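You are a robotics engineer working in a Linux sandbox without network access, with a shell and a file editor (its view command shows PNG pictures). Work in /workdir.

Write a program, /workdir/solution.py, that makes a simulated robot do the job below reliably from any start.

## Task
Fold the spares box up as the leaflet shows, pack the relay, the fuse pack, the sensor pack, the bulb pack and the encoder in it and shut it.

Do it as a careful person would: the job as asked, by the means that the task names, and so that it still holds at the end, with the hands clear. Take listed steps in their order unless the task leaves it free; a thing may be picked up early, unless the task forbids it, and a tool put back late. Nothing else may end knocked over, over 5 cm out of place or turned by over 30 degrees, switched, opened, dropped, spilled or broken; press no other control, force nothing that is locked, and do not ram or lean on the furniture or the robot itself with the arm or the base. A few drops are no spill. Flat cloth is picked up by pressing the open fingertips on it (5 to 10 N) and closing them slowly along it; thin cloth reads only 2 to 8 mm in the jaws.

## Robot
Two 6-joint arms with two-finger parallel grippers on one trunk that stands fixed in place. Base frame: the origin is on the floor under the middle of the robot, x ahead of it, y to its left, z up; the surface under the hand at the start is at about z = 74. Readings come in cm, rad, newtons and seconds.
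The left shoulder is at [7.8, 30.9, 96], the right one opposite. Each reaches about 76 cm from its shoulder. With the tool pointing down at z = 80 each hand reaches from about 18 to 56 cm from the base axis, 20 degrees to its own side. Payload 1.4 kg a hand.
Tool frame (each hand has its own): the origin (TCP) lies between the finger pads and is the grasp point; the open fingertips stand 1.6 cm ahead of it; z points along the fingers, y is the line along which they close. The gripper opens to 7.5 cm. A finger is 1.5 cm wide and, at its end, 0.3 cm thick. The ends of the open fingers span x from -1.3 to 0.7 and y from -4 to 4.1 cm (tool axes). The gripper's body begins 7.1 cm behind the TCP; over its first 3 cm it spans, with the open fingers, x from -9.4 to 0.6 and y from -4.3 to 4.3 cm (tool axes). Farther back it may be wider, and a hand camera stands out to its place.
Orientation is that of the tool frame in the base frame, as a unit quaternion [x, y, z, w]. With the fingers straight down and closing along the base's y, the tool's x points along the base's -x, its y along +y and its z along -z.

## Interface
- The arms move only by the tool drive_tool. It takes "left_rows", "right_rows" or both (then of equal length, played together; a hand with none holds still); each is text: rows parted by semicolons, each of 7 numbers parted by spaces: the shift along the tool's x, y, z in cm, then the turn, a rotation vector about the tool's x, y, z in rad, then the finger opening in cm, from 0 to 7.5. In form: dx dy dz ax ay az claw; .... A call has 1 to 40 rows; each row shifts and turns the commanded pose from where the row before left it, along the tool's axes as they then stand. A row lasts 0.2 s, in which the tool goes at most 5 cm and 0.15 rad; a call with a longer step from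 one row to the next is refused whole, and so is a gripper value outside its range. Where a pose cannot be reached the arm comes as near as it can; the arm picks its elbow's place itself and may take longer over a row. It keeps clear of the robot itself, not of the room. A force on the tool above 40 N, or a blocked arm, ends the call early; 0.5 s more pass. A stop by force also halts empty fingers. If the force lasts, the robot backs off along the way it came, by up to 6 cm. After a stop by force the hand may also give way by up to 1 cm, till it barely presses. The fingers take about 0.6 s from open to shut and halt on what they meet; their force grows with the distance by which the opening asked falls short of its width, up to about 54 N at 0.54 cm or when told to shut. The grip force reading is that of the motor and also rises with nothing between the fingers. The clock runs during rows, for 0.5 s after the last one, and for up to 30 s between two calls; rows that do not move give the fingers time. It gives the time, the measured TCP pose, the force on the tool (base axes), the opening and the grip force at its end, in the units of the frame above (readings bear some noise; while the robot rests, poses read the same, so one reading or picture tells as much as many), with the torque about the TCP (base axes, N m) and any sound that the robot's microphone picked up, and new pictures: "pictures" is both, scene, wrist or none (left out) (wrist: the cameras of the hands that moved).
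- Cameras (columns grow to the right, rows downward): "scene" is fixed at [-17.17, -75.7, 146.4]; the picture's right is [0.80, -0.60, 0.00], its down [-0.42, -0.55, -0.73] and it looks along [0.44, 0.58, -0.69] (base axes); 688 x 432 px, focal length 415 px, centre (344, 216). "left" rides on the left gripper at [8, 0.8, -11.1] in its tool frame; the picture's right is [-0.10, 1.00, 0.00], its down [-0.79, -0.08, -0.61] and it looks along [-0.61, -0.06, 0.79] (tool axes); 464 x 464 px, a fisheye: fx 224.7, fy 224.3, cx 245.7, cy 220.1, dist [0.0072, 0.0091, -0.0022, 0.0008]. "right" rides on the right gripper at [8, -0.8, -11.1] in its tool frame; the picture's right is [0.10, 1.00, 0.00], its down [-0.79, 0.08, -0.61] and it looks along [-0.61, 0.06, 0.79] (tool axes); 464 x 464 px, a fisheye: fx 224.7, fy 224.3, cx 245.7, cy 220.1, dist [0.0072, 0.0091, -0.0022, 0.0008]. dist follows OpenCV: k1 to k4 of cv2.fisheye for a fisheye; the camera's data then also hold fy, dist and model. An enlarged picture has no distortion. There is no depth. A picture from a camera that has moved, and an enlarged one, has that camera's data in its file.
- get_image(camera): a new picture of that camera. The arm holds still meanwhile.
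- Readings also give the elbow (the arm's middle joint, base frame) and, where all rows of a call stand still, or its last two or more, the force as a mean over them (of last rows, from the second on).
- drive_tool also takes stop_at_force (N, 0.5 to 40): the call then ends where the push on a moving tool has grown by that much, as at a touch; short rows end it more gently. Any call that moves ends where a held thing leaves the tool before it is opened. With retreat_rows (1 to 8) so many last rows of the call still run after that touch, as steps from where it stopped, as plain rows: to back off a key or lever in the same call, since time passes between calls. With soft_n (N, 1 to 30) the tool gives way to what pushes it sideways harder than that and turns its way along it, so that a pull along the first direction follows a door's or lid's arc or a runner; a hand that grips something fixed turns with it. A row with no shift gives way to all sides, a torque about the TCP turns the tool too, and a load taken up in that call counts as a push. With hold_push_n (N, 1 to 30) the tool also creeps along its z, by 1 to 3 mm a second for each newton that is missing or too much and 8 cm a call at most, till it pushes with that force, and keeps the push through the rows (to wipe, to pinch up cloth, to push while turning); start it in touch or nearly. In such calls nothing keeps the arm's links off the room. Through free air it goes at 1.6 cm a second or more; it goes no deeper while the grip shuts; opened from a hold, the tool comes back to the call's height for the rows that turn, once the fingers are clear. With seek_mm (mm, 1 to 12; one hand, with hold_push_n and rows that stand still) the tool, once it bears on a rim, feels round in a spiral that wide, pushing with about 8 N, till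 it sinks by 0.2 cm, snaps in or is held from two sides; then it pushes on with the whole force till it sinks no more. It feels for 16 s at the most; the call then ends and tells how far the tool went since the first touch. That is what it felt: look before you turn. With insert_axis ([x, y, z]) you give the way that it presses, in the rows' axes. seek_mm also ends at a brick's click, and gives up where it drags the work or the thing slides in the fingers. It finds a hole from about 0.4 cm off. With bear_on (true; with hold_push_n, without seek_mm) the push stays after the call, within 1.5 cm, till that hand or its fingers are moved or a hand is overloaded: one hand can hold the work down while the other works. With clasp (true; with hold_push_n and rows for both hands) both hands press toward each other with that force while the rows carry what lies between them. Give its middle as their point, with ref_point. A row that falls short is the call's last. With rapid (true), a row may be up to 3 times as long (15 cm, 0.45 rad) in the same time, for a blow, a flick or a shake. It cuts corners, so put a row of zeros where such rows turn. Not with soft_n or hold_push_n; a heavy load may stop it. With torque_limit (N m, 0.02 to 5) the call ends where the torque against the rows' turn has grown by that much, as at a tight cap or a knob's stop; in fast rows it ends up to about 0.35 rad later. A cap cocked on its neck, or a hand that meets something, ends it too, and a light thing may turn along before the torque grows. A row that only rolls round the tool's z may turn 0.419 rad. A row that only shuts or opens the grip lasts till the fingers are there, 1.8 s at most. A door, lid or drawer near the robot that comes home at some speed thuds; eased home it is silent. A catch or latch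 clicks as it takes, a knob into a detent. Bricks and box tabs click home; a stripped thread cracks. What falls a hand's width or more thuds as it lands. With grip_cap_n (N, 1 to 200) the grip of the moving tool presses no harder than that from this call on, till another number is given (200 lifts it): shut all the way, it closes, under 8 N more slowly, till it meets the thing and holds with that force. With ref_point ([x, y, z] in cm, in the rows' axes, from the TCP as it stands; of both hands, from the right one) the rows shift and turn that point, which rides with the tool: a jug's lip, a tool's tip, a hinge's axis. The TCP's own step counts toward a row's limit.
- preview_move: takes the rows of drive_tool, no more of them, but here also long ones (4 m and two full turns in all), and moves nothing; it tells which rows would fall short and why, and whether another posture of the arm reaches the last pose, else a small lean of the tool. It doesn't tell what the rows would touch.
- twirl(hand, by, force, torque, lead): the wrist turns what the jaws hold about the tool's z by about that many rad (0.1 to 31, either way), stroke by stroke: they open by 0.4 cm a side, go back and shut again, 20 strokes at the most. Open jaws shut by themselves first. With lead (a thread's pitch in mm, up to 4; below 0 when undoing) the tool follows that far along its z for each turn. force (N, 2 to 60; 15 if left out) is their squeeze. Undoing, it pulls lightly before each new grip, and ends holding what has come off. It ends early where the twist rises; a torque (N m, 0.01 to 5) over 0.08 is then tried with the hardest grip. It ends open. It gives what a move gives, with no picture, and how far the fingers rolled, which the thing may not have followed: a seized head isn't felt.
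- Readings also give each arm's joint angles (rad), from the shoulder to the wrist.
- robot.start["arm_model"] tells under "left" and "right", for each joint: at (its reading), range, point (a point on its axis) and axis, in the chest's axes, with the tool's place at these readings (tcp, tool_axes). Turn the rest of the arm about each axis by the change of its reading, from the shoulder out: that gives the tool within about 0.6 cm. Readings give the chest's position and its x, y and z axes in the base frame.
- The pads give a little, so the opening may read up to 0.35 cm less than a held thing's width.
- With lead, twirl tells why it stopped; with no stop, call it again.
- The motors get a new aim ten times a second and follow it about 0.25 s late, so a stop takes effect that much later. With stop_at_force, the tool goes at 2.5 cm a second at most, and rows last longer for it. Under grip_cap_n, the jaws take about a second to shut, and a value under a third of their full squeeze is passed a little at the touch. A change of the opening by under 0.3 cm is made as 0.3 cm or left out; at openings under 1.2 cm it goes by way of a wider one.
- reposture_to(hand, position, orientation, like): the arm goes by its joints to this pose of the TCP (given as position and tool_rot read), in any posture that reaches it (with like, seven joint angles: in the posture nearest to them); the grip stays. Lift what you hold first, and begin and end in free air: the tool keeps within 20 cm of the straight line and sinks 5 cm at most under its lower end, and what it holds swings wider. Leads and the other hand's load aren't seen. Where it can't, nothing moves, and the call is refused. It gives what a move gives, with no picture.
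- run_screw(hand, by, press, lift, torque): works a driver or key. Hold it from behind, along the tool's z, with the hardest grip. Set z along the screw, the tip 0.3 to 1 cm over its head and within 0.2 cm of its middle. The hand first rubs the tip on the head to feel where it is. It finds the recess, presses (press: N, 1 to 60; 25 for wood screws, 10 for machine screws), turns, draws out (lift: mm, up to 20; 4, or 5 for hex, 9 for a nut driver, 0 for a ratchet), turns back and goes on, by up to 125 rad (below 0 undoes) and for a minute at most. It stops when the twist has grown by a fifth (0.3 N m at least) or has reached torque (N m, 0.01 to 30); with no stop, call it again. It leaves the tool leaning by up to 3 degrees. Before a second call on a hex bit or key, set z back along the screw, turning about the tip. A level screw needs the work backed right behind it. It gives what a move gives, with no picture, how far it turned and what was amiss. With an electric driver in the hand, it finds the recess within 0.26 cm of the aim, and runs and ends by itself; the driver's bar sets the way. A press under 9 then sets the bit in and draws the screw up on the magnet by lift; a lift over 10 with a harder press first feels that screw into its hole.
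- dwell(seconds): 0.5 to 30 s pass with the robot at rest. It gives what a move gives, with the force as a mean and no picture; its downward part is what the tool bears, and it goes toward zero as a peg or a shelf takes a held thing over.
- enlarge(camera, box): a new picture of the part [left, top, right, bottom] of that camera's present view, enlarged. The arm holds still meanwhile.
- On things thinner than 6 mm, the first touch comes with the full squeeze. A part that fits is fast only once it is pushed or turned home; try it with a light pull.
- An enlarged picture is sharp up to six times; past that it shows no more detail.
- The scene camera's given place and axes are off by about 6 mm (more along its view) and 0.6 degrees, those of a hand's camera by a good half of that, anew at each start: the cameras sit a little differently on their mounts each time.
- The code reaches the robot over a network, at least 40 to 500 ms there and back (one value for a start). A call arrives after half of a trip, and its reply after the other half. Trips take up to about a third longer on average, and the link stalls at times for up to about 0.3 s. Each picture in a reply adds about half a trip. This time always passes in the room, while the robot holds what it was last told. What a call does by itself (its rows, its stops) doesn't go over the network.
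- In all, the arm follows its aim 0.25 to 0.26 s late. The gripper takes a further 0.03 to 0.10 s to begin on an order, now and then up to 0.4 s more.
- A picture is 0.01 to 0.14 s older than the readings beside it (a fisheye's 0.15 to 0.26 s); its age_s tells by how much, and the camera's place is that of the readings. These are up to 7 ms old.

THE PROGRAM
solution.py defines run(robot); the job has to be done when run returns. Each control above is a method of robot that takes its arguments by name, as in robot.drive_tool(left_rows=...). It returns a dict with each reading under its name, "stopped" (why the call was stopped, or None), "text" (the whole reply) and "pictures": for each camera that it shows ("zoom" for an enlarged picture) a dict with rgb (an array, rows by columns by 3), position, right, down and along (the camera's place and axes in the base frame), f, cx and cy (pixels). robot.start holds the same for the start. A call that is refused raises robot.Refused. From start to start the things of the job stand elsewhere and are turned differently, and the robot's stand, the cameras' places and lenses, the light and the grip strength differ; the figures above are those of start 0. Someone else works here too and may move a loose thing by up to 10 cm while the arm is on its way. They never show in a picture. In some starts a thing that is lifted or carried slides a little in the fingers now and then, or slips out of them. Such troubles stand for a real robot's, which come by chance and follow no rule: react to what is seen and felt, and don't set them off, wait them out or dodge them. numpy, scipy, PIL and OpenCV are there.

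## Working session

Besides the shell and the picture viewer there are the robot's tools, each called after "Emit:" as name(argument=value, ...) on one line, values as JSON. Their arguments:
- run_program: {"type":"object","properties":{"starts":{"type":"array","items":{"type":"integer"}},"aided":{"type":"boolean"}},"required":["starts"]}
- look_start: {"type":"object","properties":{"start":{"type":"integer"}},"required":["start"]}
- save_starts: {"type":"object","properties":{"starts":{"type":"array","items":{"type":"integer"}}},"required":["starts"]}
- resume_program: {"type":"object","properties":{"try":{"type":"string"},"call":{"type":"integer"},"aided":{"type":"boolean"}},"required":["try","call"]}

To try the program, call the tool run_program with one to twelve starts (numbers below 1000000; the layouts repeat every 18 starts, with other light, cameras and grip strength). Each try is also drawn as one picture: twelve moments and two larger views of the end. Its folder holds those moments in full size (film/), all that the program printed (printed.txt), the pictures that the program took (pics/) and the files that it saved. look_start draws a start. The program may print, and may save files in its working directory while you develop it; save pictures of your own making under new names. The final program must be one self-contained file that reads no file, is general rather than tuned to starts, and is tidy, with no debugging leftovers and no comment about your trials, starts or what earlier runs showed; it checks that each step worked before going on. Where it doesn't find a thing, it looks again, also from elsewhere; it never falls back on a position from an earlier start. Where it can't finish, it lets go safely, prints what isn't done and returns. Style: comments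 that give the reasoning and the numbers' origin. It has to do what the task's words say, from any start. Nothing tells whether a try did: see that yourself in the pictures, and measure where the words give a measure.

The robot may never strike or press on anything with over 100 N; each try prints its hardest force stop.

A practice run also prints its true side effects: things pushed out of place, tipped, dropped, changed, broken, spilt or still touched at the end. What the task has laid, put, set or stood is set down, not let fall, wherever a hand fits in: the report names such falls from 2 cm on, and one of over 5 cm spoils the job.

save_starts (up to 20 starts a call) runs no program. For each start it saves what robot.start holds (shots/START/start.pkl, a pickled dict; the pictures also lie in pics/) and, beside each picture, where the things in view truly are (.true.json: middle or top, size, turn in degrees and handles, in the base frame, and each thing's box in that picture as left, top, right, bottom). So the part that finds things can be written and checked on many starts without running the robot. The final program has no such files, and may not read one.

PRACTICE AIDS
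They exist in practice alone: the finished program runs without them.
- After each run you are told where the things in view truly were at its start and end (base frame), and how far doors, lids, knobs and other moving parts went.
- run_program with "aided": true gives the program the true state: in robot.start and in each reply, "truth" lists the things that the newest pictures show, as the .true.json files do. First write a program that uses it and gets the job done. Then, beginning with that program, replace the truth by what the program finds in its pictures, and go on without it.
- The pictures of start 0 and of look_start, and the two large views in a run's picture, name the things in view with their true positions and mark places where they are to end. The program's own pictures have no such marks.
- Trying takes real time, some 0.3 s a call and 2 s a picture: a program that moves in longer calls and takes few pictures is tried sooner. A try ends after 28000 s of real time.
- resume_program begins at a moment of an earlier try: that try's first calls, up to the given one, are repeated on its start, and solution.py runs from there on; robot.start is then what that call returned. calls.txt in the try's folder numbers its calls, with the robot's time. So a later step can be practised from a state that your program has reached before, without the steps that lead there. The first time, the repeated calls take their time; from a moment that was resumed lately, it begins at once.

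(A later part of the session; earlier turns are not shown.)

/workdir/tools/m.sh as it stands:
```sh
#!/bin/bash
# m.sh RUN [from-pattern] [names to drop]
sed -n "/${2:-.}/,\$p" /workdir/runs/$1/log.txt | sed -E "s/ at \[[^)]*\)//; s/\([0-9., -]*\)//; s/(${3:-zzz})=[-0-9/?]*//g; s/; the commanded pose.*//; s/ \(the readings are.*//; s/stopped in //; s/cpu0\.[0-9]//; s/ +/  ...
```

Emit:
run_program(starts=[0,1,2,4,6,9,11,14], aided=true)

```text
start 0: the program ran to its end; ended at 448 s after 170 calls; force stops 1, the hardest at 40 N; side effects: spares is still touched; picture: runs/045_start0/film.png
truly, at the start (base frame, cm): spares box middle [30.9, -22.0, 74.1], turned 152.0 degrees; relay middle [21.5, 12.7, 75.1], turned -153.0 degrees; spares box inside top [30.8, -22.2, 74.3], turned 152.0 degrees; fuse pack middle [32.7, 5.1, 74.9], turned -112.0 degrees; sensor pack middle [61.0, 5.4, 75.1], turned 59.0 degrees; bulb pack middle [43.4, 2.6, 75.0], turned -113.0 degrees; encoder middle [25.8, 3.2, 75.2], turned -147.0 degrees; spares box front wall middle [35.9, -12.7, 74.1], turned to -0.0 degrees (shut 90.0, open 0.0); spares box wall top middle [37.2, -10.3, 74.1], turned to -0.0 degrees (shut 90.0, open 0.0); spares box inner wall middle [38.5, -7.9, 74.1], turned to -0.0 degrees (shut 90.0, open 0.0); spares box left front ear middle [46.6, -18.3, 74.1], turned to -0.0 degrees (shut 90.0, open 0.0); spares box left side middle [41.5, -27.8, 74.1], turned to 0.0 degrees (shut 90.0, open 0.0); spares box right front ear middle [25.4, -6.9, 74.1], turned to -0.0 degrees (shut 90.0, open 0.0); spares box right side middle [20.3, -16.3, 74.1], turned to 0.0 degrees (shut 90.0, open 0.0); spares box back wall middle [25.9, -31.3, 74.1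], turned to -0.0 degrees (shut 90.0, open 0.0); heat sink middle [25.1, 32.0, 75.5], turned -90.0 degrees
truly, at the end (base frame, cm): spares box middle [29.7, -23.2, 74.1], turned 150.0 degrees; relay middle [21.5, 12.7, 75.1], turned -153.0 degrees; spares box inside top [29.6, -23.3, 74.3], turned 150.0 degrees; fuse pack middle [32.7, 5.1, 74.9], turned -112.0 degrees; sensor pack middle [61.0, 5.4, 75.1], turned 59.0 degrees; bulb pack middle [43.4, 2.6, 75.0], turned -113.0 degrees; encoder middle [25.8, 3.2, 75.2], turned -147.0 degrees; spares box left side middle [38.7, -28.3, 76.5], turned to 74.0 degrees (shut 90.0, open 0.0); spares box left back ear middle [33.4, -37.5, 76.4], turned to -0.2 degrees (shut 90.0, open 0.0); spares box front wall middle [35.0, -14.0, 74.2], turned to 0.1 degrees (shut 90.0, open 0.0); spares box left front ear middle [44.0, -19.0, 76.5], turned to -0.3 degrees (shut 90.0, open 0.0); spares box wall top middle [36.4, -11.6, 74.2], turned to -0.0 degrees (shut 90.0, open 0.0); spares box left lid wing middle [28.9, -46.9, 74.2], turned to 0.0 degrees (shut 90.0, open 0.0); spares box inner wall middle [37.7, -9.3, 74.2], turned to -0.0 degrees (shut 90.0, open 0.0); spares box back wall middle [24.5, -32.4, 74.1], turned to 0.0 degrees (shut 90.0, open 0.0); spares box right side middle [20.7, -18.0, 76.4], turned to 70.4 degrees (shut 90.0, open 0.0)
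truly, parts that move: spares box front wall turns from 90 (shut) to 0 (open) degrees: -0 at the start, -0 to 0.4 on the way, 0.1 at the end; spares box wall top turns from 90 (shut) to 0 (open) degrees: -0 at the start, -0 to -0 on the way, -0 at the end; spares box inner wall turns from 90 (shut) to 0 (open) degrees: -0 at the start, -0 to -0 on the way, -0 at the end; spares box left front ear turns from 90 (shut) to 0 (open) degrees: -0 at the start, -0.3 to 0.2 on the way, -0.3 at the end; spares box left side turns from 90 (shut) to 0 (open) degrees: 0 at the start, 0 to 130.2 on the way, 74 at the end; spares box right front ear turns from 90 (shut) to 0 (open) degrees: -0 at the start, -0 to 0.1 on the way, 0.1 at the end; spares box right side turns from 90 (shut) to 0 (open) degrees: 0 at the start, 0 to 121.3 on the way, 70.4 at the end; spares box back wall turns from 90 (shut) to 0 (open) degrees: -0 at the start, -0 to 0.2 on the way, 0 at the end

start 1: the program ran to its end; ended at 389 s after 151 calls; force stops 0; side effects: spares is still touched; picture: runs/045_start1/film.png
truly, at the start (base frame, cm): spares box middle [40.8, -22.2, 74.1], turned -155.0 degrees; relay middle [37.3, 10.0, 75.1], turned 3.0 degrees; spares box inside top [40.9, -22.4, 74.3], turned -155.0 degrees; fuse pack middle [26.8, 10.7, 74.9], turned -119.0 degrees; sensor pack middle [33.6, 2.3, 75.1], turned 0.0 degrees; bulb pack middle [52.1, 8.0, 75.0], turned -111.0 degrees; encoder middle [51.3, 0.8, 75.2], turned -63.0 degrees; spares box front wall middle [36.3, -12.6, 74.1], turned to -0.0 degrees (shut 90.0, open 0.0); processor fan middle [30.1, 21.0, 74.7], turned -90.0 degrees; spares box wall top middle [35.2, -10.1, 74.1], turned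 to -0.0 degrees (shut 90.0, open 0.0); processor middle [41.1, 18.2, 76.0], turned -90.0 degrees; spares box inner wall middle [34.0, -7.7, 74.1], turned to 0.0 degrees (shut 90.0, open 0.0); spares box right front ear middle [25.3, -17.6, 74.1], turned to -0.0 degrees (shut 90.0, open 0.0); spares box right side middle [29.8, -27.3, 74.1], turned to 0.0 degrees (shut 90.0, open 0.0); coin cell middle [47.1, 18.2, 76.0], turned -90.0 degrees; spares box left front ear middle [47.2, -7.4, 74.1], turned to -0.0 degrees (shut 90.0, open 0.0)
truly, at the end (base frame, cm): spares box middle [35.6, -24.7, 74.1], turned -140.0 degrees; relay middle [37.3, 10.0, 75.1], turned 3.0 degrees; spares box inside top [35.7, -24.9, 74.3], turned -140.0 degrees; fuse pack middle [26.8, 10.7, 74.9], turned -119.0 degrees; sensor pack middle [33.6, 2.3, 75.1], turned 0.0 degrees; bulb pack middle [52.1, 8.0, 75.0], turned -111.0 degrees; encoder middle [51.3, 0.8, 75.2], turned -63.0 degrees; spares box left side middle [43.2, -18.4, 76.5], turned to 82.6 degrees (shut 90.0, open 0.0); spares box left back ear middle [50.1, -26.4, 76.5], turned to -3.3 degrees (shut 90.0, open 0.0); spares box front wall middle [28.8, -16.6, 74.2], turned to 0.1 degrees (shut 90.0, open 0.0); spares box left front ear middle [36.5, -10.0, 76.5], turned to -3.4 degrees (shut 90.0, open 0.0); spares box wall top middle [27.1, -14.5, 74.2], turned to -0.0 degrees (shut 90.0, open 0.0); spares box back wall middle [42.3, -32.9, 74.1], turned to 0.0 degrees (shut 90.0, open 0.0); spares box left lid wing middle [57.5, -33.8, 74.2], turned to 0.1 degrees (shut 90.0, open 0.0); spares box right side middle [27.9, -31.1, 76.5], turned to 82.4 degrees (shut 90.0, open 0.0); spares box inner wall middle [25.3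, -12.4, 74.2], turned to -0.0 degrees (shut 90.0, open 0.0)
truly, parts that move: spares box front wall turns from 90 (shut) to 0 (open) degrees: -0 at the start, -0 to 0.9 on the way, 0.1 at the end; spares box wall top turns from 90 (shut) to 0 (open) degrees: -0 at the start, -0 to -0 on the way, -0 at the end; spares box inner wall turns from 90 (shut) to 0 (open) degrees: 0 at the start, 0 to 0 on the way, -0 at the end; spares box right front ear turns from 90 (shut) to 0 (open) degrees: -0 at the start, -10.7 to -0 on the way, -0.7 at the end; spares box right side turns from 90 (shut) to 0 (open) degrees: 0 at the start, 0 to 139.6 on the way, 82.4 at the end; spares box left front ear turns from 90 (shut) to 0 (open) degrees: -0 at the start, -3.4 to 0.4 on the way, -3.4 at the end; spares box left side turns from 90 (shut) to 0 (open) degrees: 0 at the start, 0 to 135.5 on the way, 82.6 at the end; spares box back wall turns from 90 (shut) to 0 (open) degrees: -0 at the start, -0.1 to 0.2 on the way, 0 at the end

start 2: the program ran to its end; ended at 342 s after 125 calls; force stops 0; side effects: none; picture: runs/045_start2/film.png
truly, at the start (base frame, cm): spares box middle [48.9, -5.0, 74.1], turned -155.0 degrees; relay middle [61.0, 15.3, 75.1], turned -69.0 degrees; spares box inside top [49.0, -5.1, 74.3], turned -155.0 degrees; fuse pack middle [47.3, 19.6, 74.9], turned 100.0 degrees; sensor pack middle [38.9, 18.8, 75.1], turned 166.0 degrees; bulb pack middle [55.1, 25.4, 75.0], turned -80.0 degrees; encoder middle [74.9, 15.0, 75.2], turned -122.0 degrees; spares box right front ear middle [33.5, -0.2, 74.1], turned to -0.0 degrees (shut 90.0, open 0.0); spares box right side middle [37.9, -10.0, 74.1], turned to 0.0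 degrees (shut 90.0, open 0.0); spares box front wall middle [44.5, 4.6, 74.1], turned to -0.0 degrees (shut 90.0, open 0.0); spares box wall top middle [43.4, 7.1, 74.1], turned to -0.0 degrees (shut 90.0, open 0.0); spares box inner wall middle [42.3, 9.6, 74.1], turned to 0.0 degrees (shut 90.0, open 0.0); spares box right back ear middle [42.3, -19.6, 74.1], turned to 0.0 degrees (shut 90.0, open 0.0); heat sink middle [45.1, 47.0, 75.5], turned -90.0 degrees; spares box back wall middle [53.3, -14.6, 74.1], turned to -0.0 degrees (shut 90.0, open 0.0); spares box right lid wing middle [47.6, -28.6, 74.1], turned to 0.0 degrees (shut 90.0, open 0.0)
truly, at the end (base frame, cm): spares box middle [44.6, -3.3, 74.1], turned -139.0 degrees; relay middle [61.0, 15.3, 75.1], turned -69.0 degrees; spares box inside top [44.7, -3.5, 74.3], turned -139.0 degrees; fuse pack middle [47.3, 19.6, 74.9], turned 100.0 degrees; sensor pack middle [38.9, 18.9, 75.1], turned 168.0 degrees; bulb pack middle [55.1, 25.4, 75.0], turned -80.0 degrees; encoder middle [74.9, 15.0, 75.2], turned -122.0 degrees; spares box left side middle [52.1, 3.2, 76.6], turned to 83.4 degrees (shut 90.0, open 0.0); spares box left front ear middle [45.0, 11.3, 76.5], turned to -0.6 degrees (shut 90.0, open 0.0); spares box front wall middle [37.6, 4.6, 74.2], turned to 0.2 degrees (shut 90.0, open 0.0); spares box wall top middle [35.8, 6.7, 74.2], turned to -0.0 degrees (shut 90.0, open 0.0); spares box inner wall middle [34.1, 8.7, 74.2], turned to -0.0 degrees (shut 90.0, open 0.0); spares box left back ear middle [59.0, -4.7, 76.5], turned to -0.5 degrees (shut 90.0, open 0.0); spares box right side middle [37.1, -9.9, 76.5], turned to 82.6 degrees (shut 90.0, open 0.0); spares box right front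 ear middle [30.0, -1.8, 76.5], turned to -0.7 degrees (shut 90.0, open 0.0); spares box back wall middle [51.5, -11.3, 74.2], turned to 0.0 degrees (shut 90.0, open 0.0)
truly, parts that move: spares box right front ear turns from 90 (shut) to 0 (open) degrees: -0 at the start, -10.2 to -0 on the way, -0.7 at the end; spares box right side turns from 90 (shut) to 0 (open) degrees: 0 at the start, 0 to 139.4 on the way, 82.6 at the end; spares box front wall turns from 90 (shut) to 0 (open) degrees: -0 at the start, -0 to 0.5 on the way, 0.2 at the end; spares box wall top turns from 90 (shut) to 0 (open) degrees: -0 at the start, -0 to -0 on the way, -0 at the end; spares box inner wall turns from 90 (shut) to 0 (open) degrees: 0 at the start, 0 to 0 on the way, -0 at the end; spares box right back ear turns from 90 (shut) to 0 (open) degrees: 0 at the start, -10.2 to 0 on the way, -0.8 at the end; spares box back wall turns from 90 (shut) to 0 (open) degrees: -0 at the start, -0.1 to 0.1 on the way, 0 at the end; spares box right lid wing turns from 90 (shut) to 0 (open) degrees: 0 at the start, 0 to 0 on the way, 0 at the end

start 4: the program ran to its end; ended at 929 s after 361 calls; force stops 0; side effects: spare relay on the floor; picture: runs/045_start4/film.png
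truly, at the start (base frame, cm): spares box middle [48.2, -28.6, 74.1], turned 163.0 degrees; relay middle [28.7, -5.5, 75.1], turned -143.0 degrees; spares box inside top [48.2, -28.7, 74.3], turned 163.0 degrees; fuse pack middle [43.2, 1.3, 74.9], turned -2.0 degrees; sensor pack middle [51.6, -0.4, 75.1], turned -1.0 degrees; bulb pack middle [60.1, -6.6, 75.0], turned -58.0 degrees; encoder middle [33.5, 5.2, 75.2], turned -160.0 degrees; processor fan middle [35.1, 16.0, 74.7], turned -90.0 degrees; spares box right side middle [36.7, -25.1, 74.1], turned to 0.0 degrees (shut 90.0, open 0.0); spares box right back ear middle [33.7, -35.2, 74.1], turned to 0.0 degrees (shut 90.0, open 0.0); processor middle [46.1, 13.2, 76.0], turned -90.0 degrees; spares box right front ear middle [39.8, -14.8, 74.1], turned to -0.0 degrees (shut 90.0, open 0.0); heat sink middle [35.1, 27.0, 75.5], turned -90.0 degrees; red memory module middle [45.4, 24.2, 76.4], turned -90.0 degrees; spares box back wall middle [45.2, -38.7, 74.1], turned to -0.0 degrees (shut 90.0, open 0.0); spares box right lid wing middle [31.7, -45.5, 74.1], turned to 0.0 degrees (shut 90.0, open 0.0)
truly, at the end (base frame, cm): spares box middle [42.5, -16.6, 74.2], turned -111.0 degrees; relay middle [32.4, -15.7, 1.4], turned -67.0 degrees; spares box inside top [42.6, -16.6, 74.3], turned -111.0 degrees; fuse pack middle [43.2, 1.3, 74.9], turned -2.0 degrees; sensor pack middle [51.6, -0.4, 75.1], turned -1.0 degrees; bulb pack middle [59.9, -4.0, 75.0], turned -64.0 degrees; encoder middle [33.5, 5.2, 75.2], turned -160.0 degrees; spares box right side middle [38.9, -25.9, 76.5], turned to 82.5 degrees (shut 90.0, open 0.0); spares box right back ear middle [47.4, -26.2, 76.9], turned to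 86.2 degrees (shut 90.0, open 0.0); spares box right front ear middle [32.2, -20.3, 76.9], turned to 79.9 degrees (shut 90.0, open 0.0); spares box back wall middle [52.4, -20.3, 74.1], turned to -0.0 degrees (shut 90.0, open 0.0); spares box front wall middle [32.6, -12.8, 74.2], turned to 0.1 degrees (shut 90.0, open 0.0); spares box left back ear middle [52.4, -12.8, 76.7], turned to 87.6 degrees (shut 90.0, open 0.0); spares box right lid wing middle [58.1, -34.4, 74.2], turned to 0.3 degrees (shut 90.0, open 0.0); spares box wall top middle [30.0, -11.8, 74.2], turned to -0.0 degrees (shut 90.0, open 0.0); spares box left side middle [46.0, -7.4, 76.6], turned to 86.7 degrees (shut 90.0, open 0.0)
truly, parts that move: spares box right side turns from 90 (shut) to 0 (open) degrees: 0 at the start, 0 to 137.8 on the way, 82.5 at the end; spares box right back ear turns from 90 (shut) to 0 (open) degrees: 0 at the start, -6.8 to 144.6 on the way, 86.2 at the end; spares box right front ear turns from 90 (shut) to 0 (open) degrees: -0 at the start, -6.8 to 135.2 on the way, 79.9 at the end; spares box back wall turns from 90 (shut) to 0 (open) degrees: -0 at the start, -0.6 to 1.7 on the way, -0 at the end; spares box right lid wing turns from 90 (shut) to 0 (open) degrees: 0 at the start, 0 to 0.4 on the way, 0.3 at the end; spares box front wall turns from 90 (shut) to 0 (open) degrees: -0 at the start, -0 to 0.7 on the way, 0.1 at the end; spares box wall top turns from 90 (shut) to 0 (open) degrees: -0 at the start, -0.1 to -0 on the way, -0 at the end; spares box lid turns from 90 (shut) to 0 (open) degrees: 0 at the start, -0.3 to 0.2 on the way, 0.1 at the end

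start 6: the program ran to its end; ended at 314 s after 137 calls; force stops 0; side effects: none; picture: runs/045_start6/film.png
truly, at the start (base frame, cm): spares box middle [41.3, -9.2, 74.1], turned -175.0 degrees; relay middle [25.2, 11.3, 75.1], turned -124.0 degrees; spares box inside top [41.4, -9.4, 74.3], turned -175.0 degrees; fuse pack middle [32.4, 21.8, 74.9], turned -107.0 degrees; sensor pack middle [41.8, 17.6, 75.1], turned -118.0 degrees; bulb pack middle [64.5, 19.7, 75.0], turned 35.0 degrees; encoder middle [33.7, 14.4, 75.2], turned -2.0 degrees; spares box right side middle [29.3, -10.2, 74.1], turned to 0.0 degrees (shut 90.0, open 0.0); processor fan middle [30.1, 31.0, 74.7], turned -90.0 degrees; processor middle [41.1, 28.2, 76.0], turned -90.0 degrees; spares box right back ear middle [30.2, -20.7, 74.1], turned to 0.0 degrees (shut 90.0, open 0.0); spares box right front ear middle [28.4, 0.5, 74.1], turned to -0.0 degrees (shut 90.0, open 0.0); spares box back wall middle [42.2, -19.7, 74.1], turned to -0.0 degrees (shut 90.0, open 0.0); red memory module middle [40.4, 39.2, 76.4], turned -90.0 degrees; coin cell middle [47.1, 28.2, 76.0], turned -90.0 degrees; spares box front wall middle [40.4, 1.3, 74.1], turned to -0.0 degrees (shut 90.0, open 0.0)
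truly, at the end (base frame, cm): spares box middle [38.9, -9.2, 74.1], turned -175.0 degrees; relay middle [25.2, 11.3, 75.1], turned -124.0 degrees; spares box inside top [38.9, -9.4, 74.3], turned -175.0 degrees; fuse pack middle [32.4, 21.8, 74.9], turned -107.0 degrees; sensor pack middle [41.8, 17.6, 75.1], turned -118.0 degrees; bulb pack middle [64.5, 19.7, 75.0], turned 35.0 degrees; encoder middle [33.7, 14.4, 75.2], turned -2.0 degrees; spares box left side middle [50.5, -8.2, 75.5], turned to 33.3 degrees (shut 90.0, open 0.0); spares box left back ear middle [51.4, -18.7, 75.5], turned to 0.1 degrees (shut 90.0, open 0.0); leaflet middle [71.9, -16.4, 87.3], turned -83.0 degrees; spares box left front ear middle [49.5, 2.5, 75.5], turned to 0.3 degrees (shut 90.0, open 0.0); spares box back wall middle [39.8, -19.8, 74.2], turned to 0.2 degrees (shut 90.0, open 0.0); spares box left lid wing middle [51.7, -29.1, 74.2], turned to 0.1 degrees (shut 90.0, open 0.0); spares box front wall middle [38.0, 1.3, 74.2], turned to 0.4 degrees (shut 90.0, open 0.0); spares box wall top middle [37.7, 4.0, 74.2], turned to -0.0 degrees (shut 90.0, open 0.0); spares box lid middle [40.6, -29.8, 74.2], turned to -0.2 degrees (shut 90.0, open 0.0)
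truly, parts that move: spares box right side turns from 90 (shut) to 0 (open) degrees: 0 at the start, 0 to 139 on the way, 82.3 at the end; spares box right back ear turns from 90 (shut) to 0 (open) degrees: 0 at the start, -9.3 to 0.1 on the way, -1.2 at the end; spares box right front ear turns from 90 (shut) to 0 (open) degrees: -0 at the start, -9.4 to -0 on the way, -1.3 at the end; spares box back wall turns from 90 (shut) to 0 (open) degrees: -0 at the start, -0.1 to 0.4 on the way, 0.2 at the end; spares box front wall turns from 90 (shut) to 0 (open) degrees: -0 at the start, -0 to 0.5 on the way, 0.4 at the end; spares box wall top turns from 90 (shut) to 0 (open) degrees: -0 at the start, -0 to -0 on the way, -0 at the end; spares box inner wall turns from 90 (shut) to 0 (open) degrees: 0 at the start, 0 to 0 on the way, -0 at the end; spares box right lid wing turns from 90 (shut) to 0 (open) degrees: 0 at the start, 0 to 0.3 on the way, 0.3 at the end

start 9: the program ran to its end; ended at 725 s after 302 calls; force stops 2, the hardest at 40 N; side effects: none; picture: runs/045_start9/film.png
truly, at the start (base frame, cm): spares box middle [45.8, -9.4, 74.1], turned 157.0 degrees; relay middle [65.9, 4.5, 75.1], turned -47.0 degrees; spares box inside top [45.7, -9.6, 74.3], turned 157.0 degrees; fuse pack middle [39.6, 20.5, 74.9], turned 161.0 degrees; sensor pack middle [52.5, 16.9, 75.1], turned -106.0 degrees; bulb pack middle [61.1, 20.3, 75.0], turned -158.0 degrees; encoder middle [76.1, 13.2, 75.2], turned -155.0 degrees; spares box lid flap middle [34.0, -37.3, 74.1], turned to 0.0 degrees (shut 90.0, open 0.0); processor fan middle [40.1, 31.0, 74.7], turned -90.0 degrees; spares box right front ear middle [38.8, 5.2, 74.1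], turned to -0.0 degrees (shut 90.0, open 0.0); processor middle [51.1, 28.2, 76.0], turned -90.0 degrees; spares box left lid wing middle [47.8, -33.0, 74.1], turned to 0.0 degrees (shut 90.0, open 0.0); spares box lid middle [37.7, -28.4, 74.1], turned to 0.0 degrees (shut 90.0, open 0.0); heat sink middle [40.1, 42.0, 75.5], turned -90.0 degrees; coin cell middle [57.1, 28.2, 76.0], turned -90.0 degrees; red memory module middle [50.4, 39.2, 76.4], turned -90.0 degrees
truly, at the end (base frame, cm): spares box middle [36.7, -0.3, 74.2], turned 156.0 degrees; relay middle [65.9, 4.5, 75.1], turned -47.0 degrees; spares box inside top [36.6, -0.4, 74.3], turned 156.0 degrees; fuse pack middle [39.7, 20.7, 74.9], turned 159.0 degrees; sensor pack middle [52.6, 17.0, 75.1], turned -107.0 degrees; bulb pack middle [61.1, 20.3, 75.0], turned -158.0 degrees; encoder middle [76.1, 13.2, 75.2], turned -155.0 degrees; spares box left back ear middle [39.9, -10.6, 76.7], turned to 84.6 degrees (shut 90.0, open 0.0); spares box right front ear middle [33.6, 10.1, 76.9], turned to 83.6 degrees (shut 90.0, open 0.0); spares box left side middle [45.6, -4.3, 76.6], turned to 85.7 degrees (shut 90.0, open 0.0); spares box front wall middle [41.1, 9.4, 74.2], turned to 0.5 degrees (shut 90.0, open 0.0); spares box right side middle [27.6, 3.9, 76.5], turned to 82.6 degrees (shut 90.0, open 0.0); spares box wall top middle [42.2, 11.9, 74.2], turned to -0.4 degrees (shut 90.0, open 0.0); spares box left front ear middle [46.4, 4.4, 76.8], turned to 81.8 degrees (shut 90.0, open 0.0); spares box back wall middle [32.3, -9.9, 74.2], turned to 0.1 degrees (shut 90.0, open 0.0); spares box inner wall middle [43.3, 14.3, 74.2], turned to -0.5 degrees (shut 90.0, open 0.0)
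truly, parts that move: spares box lid flap turns from 90 (shut) to 0 (open) degrees: 0 at the start, 0 to 0 on the way, 0 at the end; spares box right front ear turns from 90 (shut) to 0 (open) degrees: -0 at the start, -7.9 to 140.7 on the way, 83.6 at the end; spares box left lid wing turns from 90 (shut) to 0 (open) degrees: 0 at the start, 0 to 0.2 on the way, 0.1 at the end; spares box lid turns from 90 (shut) to 0 (open) degrees: 0 at the start, -0.9 to 0.1 on the way, -0 at the end; spares box right lid wing turns from 90 (shut) to 0 (open) degrees: 0 at the start, 0 to 0 on the way, 0 at the end; spares box back wall turns from 90 (shut) to 0 (open) degrees: -0 at the start, -1 to 0.9 on the way, 0.1 at the end; spares box left back ear turns from 90 (shut) to 0 (open) degrees: 0 at the start, -19.7 to 142.7 on the way, 84.6 at the end; spares box right side turns from 90 (shut) to 0 (open) degrees: 0 at the start, 0 to 138.3 on the way, 82.6 at the end

start 11: the program ran to its end; ended at 971 s after 429 calls; force stops 0; side effects: none; picture: runs/045_start11/film.png
truly, at the start (base frame, cm): spares box middle [44.3, -16.5, 74.1], turned -178.0 degrees; relay middle [35.6, 18.9, 75.1], turned -123.0 degrees; spares box inside top [44.3, -16.7, 74.3], turned -178.0 degrees; fuse pack middle [35.2, 8.0, 74.9], turned 112.0 degrees; sensor pack middle [48.7, 11.9, 75.1], turned 52.0 degrees; bulb pack middle [68.8, 7.7, 75.0], turned -130.0 degrees; encoder middle [59.1, 11.5, 75.2], turned -174.0 degrees; spares box right side middle [32.2, -17.0, 74.1], turned to 0.0 degrees (shut 90.0, open 0.0); spares box right front ear middle [31.8, -6.3, 74.1], turned to -0.0 degrees (shut 90.0, open 0.0); processor fan middle [40.1, 26.0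, 74.7], turned -90.0 degrees; spares box right back ear middle [32.7, -27.5, 74.1], turned to 0.0 degrees (shut 90.0, open 0.0); spares box front wall middle [43.8, -5.9, 74.1], turned to -0.0 degrees (shut 90.0, open 0.0); spares box wall top middle [43.7, -3.2, 74.1], turned to -0.0 degrees (shut 90.0, open 0.0); spares box back wall middle [44.7, -27.1, 74.1], turned to -0.0 degrees (shut 90.0, open 0.0); processor middle [51.1, 23.2, 76.0], turned -90.0 degrees; spares box inner wall middle [43.6, -0.5, 74.1], turned to 0.0 degrees (shut 90.0, open 0.0)
truly, at the end (base frame, cm): spares box middle [40.1, -10.2, 74.2], turned -178.0 degrees; relay middle [35.6, 18.9, 75.1], turned -123.0 degrees; spares box inside top [40.1, -10.4, 74.3], turned -178.0 degrees; fuse pack middle [34.9, 13.7, 74.9], turned 91.0 degrees; sensor pack middle [48.9, 14.2, 75.1], turned 44.0 degrees; bulb pack middle [68.8, 7.7, 75.0], turned -130.0 degrees; encoder middle [59.1, 11.5, 75.2], turned -174.0 degrees; spares box left front ear middle [50.7, 1.0, 76.0], turned to -2.6 degrees (shut 90.0, open 0.0); spares box left side middle [51.1, -9.8, 76.1], turned to 55.2 degrees (shut 90.0, open 0.0); spares box right lid wing middle [29.9, -31.6, 74.2], turned to 0.1 degrees (shut 90.0, open 0.0); spares box front wall middle [39.6, 0.3, 74.2], turned to 0.8 degrees (shut 90.0, open 0.0); spares box lid middle [41.0, -30.8, 74.1], turned to 0.0 degrees (shut 90.0, open 0.0); spares box wall top middle [39.5, 3.1, 74.2], turned to -0.1 degrees (shut 90.0, open 0.0); spares box left back ear middle [49.3, -18.1, 77.6], turned to 81.6 degrees (shut 90.0, open 0.0); spares box right back ear middle [33.2, -18.6, 76.9], turned to 85.5 degrees (shut 90.0, open 0.0); spares box inner wall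 middle [39.4, 5.8, 74.3], turned to 0.1 degrees (shut 90.0, open 0.0)
truly, parts that move: spares box right side turns from 90 (shut) to 0 (open) degrees: 0 at the start, 0 to 139.4 on the way, 83.5 at the end; spares box right front ear turns from 90 (shut) to 0 (open) degrees: -0 at the start, -10.2 to 132 on the way, 77.1 at the end; spares box right back ear turns from 90 (shut) to 0 (open) degrees: 0 at the start, -10.2 to 144.5 on the way, 85.5 at the end; spares box front wall turns from 90 (shut) to 0 (open) degrees: -0 at the start, -0.1 to 0.9 on the way, 0.8 at the end; spares box wall top turns from 90 (shut) to 0 (open) degrees: -0 at the start, -0.5 to 0.2 on the way, -0.1 at the end; spares box back wall turns from 90 (shut) to 0 (open) degrees: -0 at the start, -1 to 0.4 on the way, 0 at the end; spares box inner wall turns from 90 (shut) to 0 (open) degrees: 0 at the start, -0.5 to 0.3 on the way, 0.1 at the end; spares box right lid wing turns from 90 (shut) to 0 (open) degrees: 0 at the start, 0 to 0.1 on the way, 0.1 at the end

start 14: the program ran to its end; ended at 325 s after 124 calls; force stops 0; side effects: spares is still touched; picture: runs/045_start14/film.png
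truly, at the start (base frame, cm): spares box middle [30.5, -26.2, 74.1], turned -179.0 degrees; relay middle [23.4, 3.8, 75.1], turned 63.0 degrees; spares box inside top [30.5, -26.3, 74.3], turned -179.0 degrees; fuse pack middle [39.7, -3.5, 74.9], turned 27.0 degrees; sensor pack middle [41.5, 4.8, 75.1], turned -90.0 degrees; bulb pack middle [47.6, -4.7, 75.0], turned 79.0 degrees; encoder middle [56.5, -11.5, 75.2], turned -170.0 degrees; processor middle [41.1, 13.2, 76.0], turned -90.0 degrees; processor fan middle [30.1, 16.0, 74.7], turned -90.0 degrees; spares box left side middle [42.5, -25.9, 74.1], turned to 0.0 degrees (shut 90.0, open 0.0); spares box front wall middle [30.2, -15.6, 74.1], turned to -0.0 degrees (shut 90.0, open 0.0); spares box back wall middle [30.7, -36.8, 74.1], turned to -0.0 degrees (shut 90.0, open 0.0); spares box left front ear middle [42.3, -15.2, 74.1], turned to -0.0 degrees (shut 90.0, open 0.0); coin cell middle [47.1, 13.2, 76.0], turned -90.0 degrees; spares box wall top middle [30.2, -12.9, 74.1], turned to -0.0 degrees (shut 90.0, open 0.0); spares box left back ear middle [42.7, -36.4, 74.1], turned to 0.0 degrees (shut 90.0, open 0.0)
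truly, at the end (base frame, cm): spares box middle [40.6, -26.9, 74.1], turned -167.0 degrees; relay middle [23.4, 3.8, 75.1], turned 63.0 degrees; spares box inside top [40.6, -27.1, 74.3], turned -167.0 degrees; fuse pack middle [39.7, -3.5, 74.9], turned 27.0 degrees; sensor pack middle [41.5, 4.8, 75.1], turned -90.0 degrees; bulb pack middle [47.6, -4.7, 75.0], turned 79.0 degrees; encoder middle [56.5, -11.5, 75.2], turned -170.0 degrees; spares box right back ear middle [31.3, -39.9, 74.2], turned to 0.3 degrees (shut 90.0, open 0.0); spares box front wall middle [38.1, -16.6, 74.2], turned to 0.0 degrees (shut 90.0, open 0.0); spares box right side middle [28.9, -29.7, 74.2], turned to 0.1 degrees (shut 90.0, open 0.0); spares box back wall middle [43.1, -37.2, 74.1], turned to -0.0 degrees (shut 90.0, open 0.0); spares box left side middle [50.3, -24.6, 76.5], turned to 82.9 degrees (shut 90.0, open 0.0); spares box left back ear middle [49.5, -32.9, 76.9], turned to 87.8 degrees (shut 90.0, open 0.0); spares box wall top middle [37.5, -14.0, 74.2], turned to -0.0 degrees (shut 90.0, open 0.0); spares box right lid wing middle [34.7, -49.8, 74.2], turned to 0.0 degrees (shut 90.0, open 0.0); spares box right front ear middle [26.4, -19.3, 74.2], turned to 0.1 degrees (shut 90.0, open 0.0)
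truly, parts that move: spares box left side turns from 90 (shut) to 0 (open) degrees: 0 at the start, 0 to 139.2 on the way, 82.9 at the end; spares box front wall turns from 90 (shut) to 0 (open) degrees: -0 at the start, -0 to 0.3 on the way, 0 at the end; spares box back wall turns from 90 (shut) to 0 (open) degrees: -0 at the start, -0.4 to -0 on the way, -0 at the end; spares box left front ear turns from 90 (shut) to 0 (open) degrees: -0 at the start, -9.7 to 0.2 on the way, -1 at the end; spares box wall top turns from 90 (shut) to 0 (open) degrees: -0 at the start, -0 to -0 on the way, -0 at the end; spares box left back ear turns from 90 (shut) to 0 (open) degrees: 0 at the start, -9.7 to 147.5 on the way, 87.8 at the end; spares box inner wall turns from 90 (shut) to 0 (open) degrees: 0 at the start, 0 to 0 on the way, -0 at the end; spares box right side turns from 90 (shut) to 0 (open) degrees: -0 at the start, -0 to 0.1 on the way, 0.1 at the end
```

```bash
cd /workdir; ls -ld --time-style=full-iso runs/04[4-9]*; for d in runs/04[4-9]*; do stat -c '%y %n' $d/solution.py $d/log.txt; done
```

```text
drwxr-xr-x 4 agent agent 4096 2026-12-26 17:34:29.101929470 +0000 runs/044_start17
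drwxr-xr-x 4 agent agent 4096 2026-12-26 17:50:55.561885169 +0000 runs/045_start0
drwxr-xr-x 4 agent agent 4096 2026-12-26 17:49:18.609889523 +0000 runs/045_start1
drwxr-xr-x 4 agent agent 4096 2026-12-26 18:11:27.129829861 +0000 runs/045_start11
drwxr-xr-x 4 agent agent 4096 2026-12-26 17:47:07.317895420 +0000 runs/045_start14
drwxr-xr-x 4 agent agent 4096 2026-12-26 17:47:08.581895363 +0000 runs/045_start2
drwxr-xr-x 4 agent agent 4096 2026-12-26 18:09:02.497836356 +0000 runs/045_start4
drwxr-xr-x 4 agent agent 4096 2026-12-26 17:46:31.905897010 +0000 runs/045_start6
drwxr-xr-x 4 agent agent 4096 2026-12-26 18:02:41.989853444 +0000 runs/045_start9
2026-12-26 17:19:41.263224442 +0000 runs/044_start17/solution.py
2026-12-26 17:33:48.235998416 +0000 runs/044_start17/log.txt
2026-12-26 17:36:08.781300071 +0000 runs/045_start0/solution.py
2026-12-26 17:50:08.905887265 +0000 runs/045_start0/log.txt
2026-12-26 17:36:09.515589988 +0000 runs/045_start1/solution.py
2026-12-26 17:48:31.825891624 +0000 runs/045_start1/log.txt
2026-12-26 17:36:04.714691882 +0000 runs/045_start11/solution.py
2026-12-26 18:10:42.141831881 +0000 runs/045_start11/log.txt
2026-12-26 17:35:23.852379073 +0000 runs/045_start14/solution.py
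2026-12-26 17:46:27.611398304 +0000 runs/045_start14/log.txt
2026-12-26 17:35:22.942410227 +0000 runs/045_start2/solution.py
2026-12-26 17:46:51.453896132 +0000 runs/045_start2/log.txt
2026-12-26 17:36:09.247078714 +0000 runs/045_start4/solution.py
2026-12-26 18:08:26.961837952 +0000 runs/045_start4/log.txt
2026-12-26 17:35:23.954670065 +0000 runs/045_start6/solution.py
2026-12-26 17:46:11.961897905 +0000 runs/045_start6/log.txt
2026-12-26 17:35:23.004828988 +0000 runs/045_start9/solution.py
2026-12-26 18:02:09.941854884 +0000 runs/045_start9/log.txt
```

```bash
cd /workdir; tools/m.sh 044_start17 . 'Rside|Lside|Rfe|Lfe|Rtab|Ltab|top|inner|front' | head -150
```

```text
restored /workdir/runs/041_start17/ck_421_wings.pkl 0.000
draw right side right 3 1 0 [40.1 -5.07] -170
 look[423 969s] r ok d [-0.24 -0.3 -0.12] -0.1 flap=85/85? Rbe=99/100 Rwing=86/86 Lbe=87/88 Lwing=86/85? 
 look[432 982s] r ok d [ 0.01 -0.36 0.04] -0.2 flap=85/85? Rbe=99/100 Rwing=86/86 Lbe=87/88 Lwing=86/85? 
Raise right wing right cost 0.0 holder [-8.65 -4. 0. ] 0.8
 look[441 999s] r ok d [ 0.62 0.22 -0.05] 0.7 flap=86/85 Rbe=99/100 Rwing=86/86 Lbe=86/88 Lwing=86/85? 
 goal 18 at 17 lag 0.2 off [ 0.05 0.42 -0.05] fw 0.2 op 0.2 g60 T[445 1005s] Rwing=87 lid=8 flap=85 Lbe=88 back=11 Lwing=85
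 goal 35 at 34 lag 0.2 off [ 0.01 0.36 -0.05] fw 0.5 op 0.2 g60 T[446 1007s] Rwing=87 lid=12 Rbe=100 flap=85 Lbe=88 back=23
 goal 52 at 50 lag 0.2 off [-0.06 0.35 0.16] fw 0.7 op 0.2 g60 T[447 1008s] Rwing=87 lid=13 Rbe=100 flap=85 Lbe=88 back=39
 goal 56 at 54 lag 0.2 off [-0.09 0.34 0.19] fw 0.9 op 0.2 g60 T[448 1010s] Rwing=87 lid=13 Rbe=100 flap=85 Lbe=88 back=44
 look[452 1025s] r ok d [ 0.16 -0.18 -0.02] -0.6 back=16/16 flap=87/85 Rbe=99/100 Rwing=87/87 Lbe=87/88 Lwing=86/85? 
CK 453 raised 1028s
Shut back right cost 0.9 holder [ 0. -7.82 4.85] 0.9
 look[456 1038s] l ok d [0.76 0.36 0.04] 1.8 back=17/17? lid=-1/-1 flap=87/85 Rbe=100/100 Rwing=88/87 Lbe=87/88? Lwing=85/85 
 holder at [ 0.15 -8.18 4.3 ]
 look[461 1044s] r ok d [-0.21 -0.25 -0.14] -0.5 back=15/17? lid=-0/-1 flap=86/85 Rbe=100/100 Rwing=88/87 Lbe=87/88? Lwing=85/85? 
 up: in [-4.72 -0.05 20.77] out [ 0.69 -0.03 15.56] tilt -44.0 op 7.51 g0 F [ 6 -1 0] T[465 1053s] flap=85 lid=10 Rwing=87 Lwing=85
 goal 20 at 20 lag -0.6 off [ 0.37 -0.51 -0.24] fw -0.7 op 7.5 g0 T[466 1055s] flap=85 lid=22 Rwing=87 Lwing=85
 goal 38 at 38 lag 0.0 off [ 0.35 0.01 -0. ] fw -0.7 op 7.5 g0 T[467 1057s] flap=85 lid=37 Rwing=87 Lwing=85
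 goal 51 at 51 lag -0.2 off [ 0.29 -0.15 -0.19] fw -1.0 op 7.5 g0 T[468 1058s] flap=85 lid=52 Rwing=88 Lwing=88 
 holder at [ 0.4 -7.9 4.45]
 look[472 1065s] r ok d [-0.1 -0.1 0.08] 0.1 back=91/17? lid=51/52 flap=88/85 Rbe=100/100 Rwing=88/88 Lbe=86/88? Lwing=85/88 
 goal 60 at 60 lag -0.5 off [ 0.39 -0.69 -0.13] fw -0.5 op 7.5 g0 T[473 1067s] flap=85 lid=60 Rwing=88 Lwing=88 Rbe=100
 goal 69 at 69 lag -0.2 off [ 0.32 -0.39 -0.06] fw -0.8 op 7.5 g0 T[474 1068s] flap=85 lid=68 Rwing=88 Lwing=88 Rbe=100
 goal 78 at 76 lag 0.3 off [ 0.22 -0.02 0.27] fw -0.5 op 7.5 g0 T[475 1069s] flap=85 lid=75 Rwing=88 Lwing=88 Rbe=100
 goal 81 at 76 lag 0.7 off [0.21 0.17 0.7 ] fw 0.4 op 7.5 g0 T[476 1070s] flap=84 lid=75 Rwing=88 Lwing=88 Rbe=100
 goal 81 at 76 lag 0.7 off [0.19 0.21 0.7 ] fw 1.3 op 7.5 g0 T[477 1072s] flap=84 lid=75 Rwing=88 Lwing=88 Rbe=100
 goal 81 at 76 lag 0.7 off [0.18 0.2 0.68] fw 2.1 op 7.5 g0 T[478 1072s] flap=84 lid=75 Rwing=88 Lwing=88 Rbe=100
 goal 81 at 76 lag 0.7 off [0.11 0.15 0.68] fw 2.9 op 7.5 g0 T[479 1074s] flap=83 lid=75 Rwing=88 Lwing=88 Rbe=100
 goal 81 at 78 lag 0.7 off [0.18 0.19 0.63] fw 3.0 op 7.5 g0 T[480 1075s] flap=82 lid=75 Rwing=88 Lwing=88 Rbe=100
 goal 81 at 78 lag 0.7 off [0.18 0.19 0.63] fw 3.0 op 7.5 g0 T[481 1076s] flap=82 lid=75 Rwing=88 Lwing=88 Rbe=100
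 goal 81 at 78 lag 0.5 off [0.05 0.15 0.45] fw 3.0 op 7.5 g0 T[482 1077s] flap=78 lid=77 Rwing=88 Lwing=88 Rbe=100
 goal 81 at 78 lag 0.5 off [0.05 0.15 0.45] fw 3.0 op 7.5 g0 T[483 1078s] flap=78 lid=77 Rwing=88 Lwing=88 Rbe=100
 look[484 1079s] r ok d [-0.17 -0.42 -0.15] -1.5 back=91/17? lid=76/77 flap=88/77 Rbe=100/100 Rwing=88/88 Lbe=86/88? Lwing=85/88 
 tilted: in [-17.25 -0.41 5.83] out [-9.91 -0.33 7.41] tilt 11.9 op 7.51 g0 F [-2 -7 6] T[485 1081s] flap=76 lid=78 Rwing=88 Lwing=88 Rbe=100
 tuck 6.0: in [-16.32 -0.3 5.74] out [-10.42 -0.27 6.98] tilt 11.8 op 6.03 g4 F [5 7 7] T[486 1083s] flap=72 lid=79 Rwing=88 Lwing=88 Rbe=100
 tuck 5.6: in [-16.2 -0.28 5.79] out [-10.66 -0.25 6.93] tilt 11.6 op 5.66 g3 F [2 4 5] T[487 1084s] flap=69 lid=80 Rwing=88 Lwing=88 Rbe=100
 tuck 5.2: in [-16. -0.35 5.74] out [-10.88 -0.31 6.78] tilt 11.3 op 5.22 g3 F [4 4 5] T[488 1085s] flap=66 lid=81 Rwing=88 Lwing=88 Rbe=99
 opened: in [-17.23 -0.67 6.87] out [-9.8 -0.75 6.07] tilt -6.0 op 7.47 g1 F [3 4 2] T[489 1088s] flap=46 lid=85 Rwing=88 Lwing=88 
 pressed 4: in [-17.24 -0.71 6.48] out [-9.83 -0.75 5.5 ] tilt -7.4 op 7.47 g0 F [4 3 8] T[490 1090s] flap=19 lid=87 Rwing=88 Lwing=88 
 pressed 12: in [-17.29 -0.87 6.22] out [-9.89 -0.9 5.2 ] tilt -7.8 op 7.47 g0 F [ 1 2 14] T[491 1092s] flap=4 lid=88 Rwing=88 Lwing=88 
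 pressed 24: in [-17.13 -1.2 5.81] out [-9.72 -1.24 4.82] tilt -7.6 op 7.47 g0 F [-1 -1 24] T[492 1094s] flap=-15 lid=89 Rwing=88 Lwing=88 Rbe=99
 free 0: in [-17.17 -0.75 6.34] out [-9.73 -0.78 5.29] tilt -8.0 op 7.51 g0 F [0 0 4] T[494 1108s] flap=-12 lid=91 Rwing=88 Lwing=88 Rbe=99
 free 1: in [-17.18 -0.7 6.61] out [-9.79 -0.72 5.56] tilt -8.1 op 7.47 g0 F [3 2 0] T[495 1109s] lid=90 Rwing=88 Lwing=88 Rbe=99
 free 3: in [-17.58 -0.59 8.15] out [-10.21 -0.58 6.97] tilt -9.1 op 7.47 g0 F [ 3 1 -2] T[496 1110s] flap=7 lid=84 Rwing=88 Lwing=88 
 free 8: in [-17.73 -0.45 13.22] out [-10.36 -0.44 12. ] tilt -9.4 op 7.47 g0 F [ 0 -1 -3] T[497 1112s] flap=7 lid=78 Rwing=88 Lwing=88 
 look[500 1126s] r ok d [0.36 0.62 0.17] 0.9 back=82/17? lid=81/78 flap=88/7 Rbe=100/99? Rwing=88/88 Lbe=86/88? Lwing=85/88 cpu1.4
CK 500 shut1 1126s
Shut back right cost 0.4 holder [ 0. -7.82 4.85] 0.9
 look[503 1134s] l ok d [ 0.03 0.49 -0.03] -0.1 back=84/86 lid=78/78 flap=88/7 Rbe=100/99? Rwing=88/88 Lbe=86/88? Lwing=85/88? 
 holder at [ 0.17 -7.96 4.1 ]
 look[508 1140s] r ok d [ 0.13 1.21 -0.01] 0.3 back=82/90 lid=83/86 flap=88/39 Rbe=100/99? Rwing=85/88 Lbe=86/88? Lwing=85/88? 
 up: in [-13.18 -0.46 17.34] out [-7.67 -0.48 12.29] tilt -42.5 op 7.47 g0 F [ 2 -1 2] T[511 1144s] flap=40 lid=86 Rwing=88 back=90
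 goal 51 at 51 lag -0.9 off [ 0.54 -0.74 -0.55] fw -1.1 op 7.5 g0 T[512 1146s] flap=39 lid=86 Rwing=88 Rbe=90 back=90
 holder at [ 0.01 -9.19 4.06]
 look[516 1153s] r ok d [0.09 0.44 0.1 ] 0.6 back=88/85 lid=49/75 flap=88/23 Rbe=100/90 Rwing=85/88 Lbe=86/88? Lwing=85/88? 
 goal 60 at 60 lag -0.8 off [ 0.7 -0.58 -0.59] fw -1.0 op 7.5 g0 T[517 1154s] flap=23 lid=75 Rwing=88 back=85
 goal 69 at 69 lag -0.4 off [ 0.21 -0.23 -0.34] fw -1.4 op 7.5 g0 T[518 1156s] flap=23 lid=75 Rwing=88 Rbe=90 back=85
 goal 78 at 78 lag 0.0 off [ 0.07 -0.18 0.05] fw -1.4 op 7.5 g0 T[519 1157s] flap=23 lid=81 Rwing=88 Rbe=90 back=86
 goal 81 at 80 lag 0.2 off [-0.08 -0.16 0.2 ] fw -1.2 op 7.5 g0 T[520 1158s] flap=23 lid=82 Rwing=88 Rbe=90 back=87
 look[521 1159s] r ok d [-0.26 -0.11 -0.05] -0.3 back=88/87 lid=68/83 flap=88/23 Rbe=99/90 Rwing=85/88 Lbe=86/88? Lwing=85/88? 
 tilted: in [-18.21 -0.4 4.29] out [-10.86 -0.45 5.6 ] tilt 10.1 op 7.47 g0 F [ -7 -10 2] T[522 1162s] flap=27 lid=88 Rwing=88 back=89
 tuck 6.0: in [-16.94 -0.37 4.53] out [-11.05 -0.41 5.64] tilt 10.7 op 5.99 g0 F [4 5 2] T[523 1163s] flap=28 lid=89 Rwing=88 back=88
 tuck 5.6: in [-16.59 -0.46 4.58] out [-11.11 -0.49 5.64] tilt 10.9 op 5.59 g0 F [4 7 2] T[524 1164s] flap=30 lid=88 Rwing=88 back=88
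 tuck 5.2: in [-16.08 -0.49 4.66] out [-10.96 -0.52 5.69] tilt 11.4 op 5.22 g0 F [4 6 3] T[525 1166s] flap=32 lid=88 Rwing=88 back=88
 tuck 4.8: in [-15.66 -0.52 4.79] out [-10.95 -0.55 5.75] tilt 11.4 op 4.81 g0 F [4 5 3] T[526 1167s] flap=32 lid=88 Rwing=88 back=88
 tuck 4.4: in [-15.39 -0.52 4.83] out [-11.04 -0.55 5.72] tilt 11.5 op 4.44 g2 F [4 7 4] T[527 1168s] flap=32 lid=88 Rwing=88 back=88
 tuck 4.0: in [-14.91 -0.57 4.91] out [-10.97 -0.59 5.72] tilt 11.7 op 4.03 g0 F [4 7 3] T[528 1169s] flap=31 lid=89 Rwing=88 back=87
 opened: in [-17.35 -0.78 6.05] out [-9.88 -0.81 5.28] tilt -5.9 op 7.51 g0 F [ 7 5 -1] T[529 1172s] flap=10 lid=90 Rwing=88 Rbe=90 back=88
 pressed 4: in [-17.32 -0.76 5.96] out [-9.87 -0.83 4.98] tilt -7.5 op 7.51 g0 F [5 3 7] T[530 1173s] flap=-10 lid=91 Rwing=88 Rbe=90 back=88
 pressed 12: in [-17.34 -0.9 5.64] out [-9.9 -0.95 4.65] tilt -7.6 op 7.51 g0 F [ 1 0 13] T[531 1175s] flap=-27 lid=92 Rwing=88 Rbe=90 back=88
 pressed 24: in [-17.25 -0.84 4.94] out [-9.85 -0.89 3.95] tilt -7.6 op 7.47 g0 F [ 2 1 22] T[532 1178s] flap=-68 lid=96 Rwing=88 Rbe=89
 free 0: in [-17.36 -0.9 5.38] out [-9.92 -0.95 4.34] tilt -8.0 op 7.51 g0 F [-1 -3 0] T[537 1302s] flap=-67 lid=95 Rwing=88 Rbe=89
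 free 1: in [-17.43 -0.96 6.12] out [-10. -1.01 5.05] tilt -8.2 op 7.51 g0 F [-6 -4 -2] T[538 1304s] flap=-16 lid=92 Rwing=88 Rbe=89 back=87
 free 3: in [-17.64 -0.78 7.86] out [-10.22 -0.82 6.73] tilt -8.7 op 7.51 g0 F [ 1 1 -2] T[539 1305s] flap=-9 lid=91 Rwing=88 Rbe=89 back=87
 free 8: in [-17.75 -0.48 12.81] out [-10.33 -0.54 11.67] tilt -8.8 op 7.51 g0 F [ 0 -1 -3] T[540 1307s] flap=-9 lid=84 Rwing=88 back=87 Rbe=89
 look[543 1321s] r ok d [ 0.66 -0.73 0.06] 1.0 back=42/87 lid=123/84 flap=88/-9 Rbe=100/89? Rwing=85/88 Lbe=86/88? Lwing=85/88? cpu1.9
```

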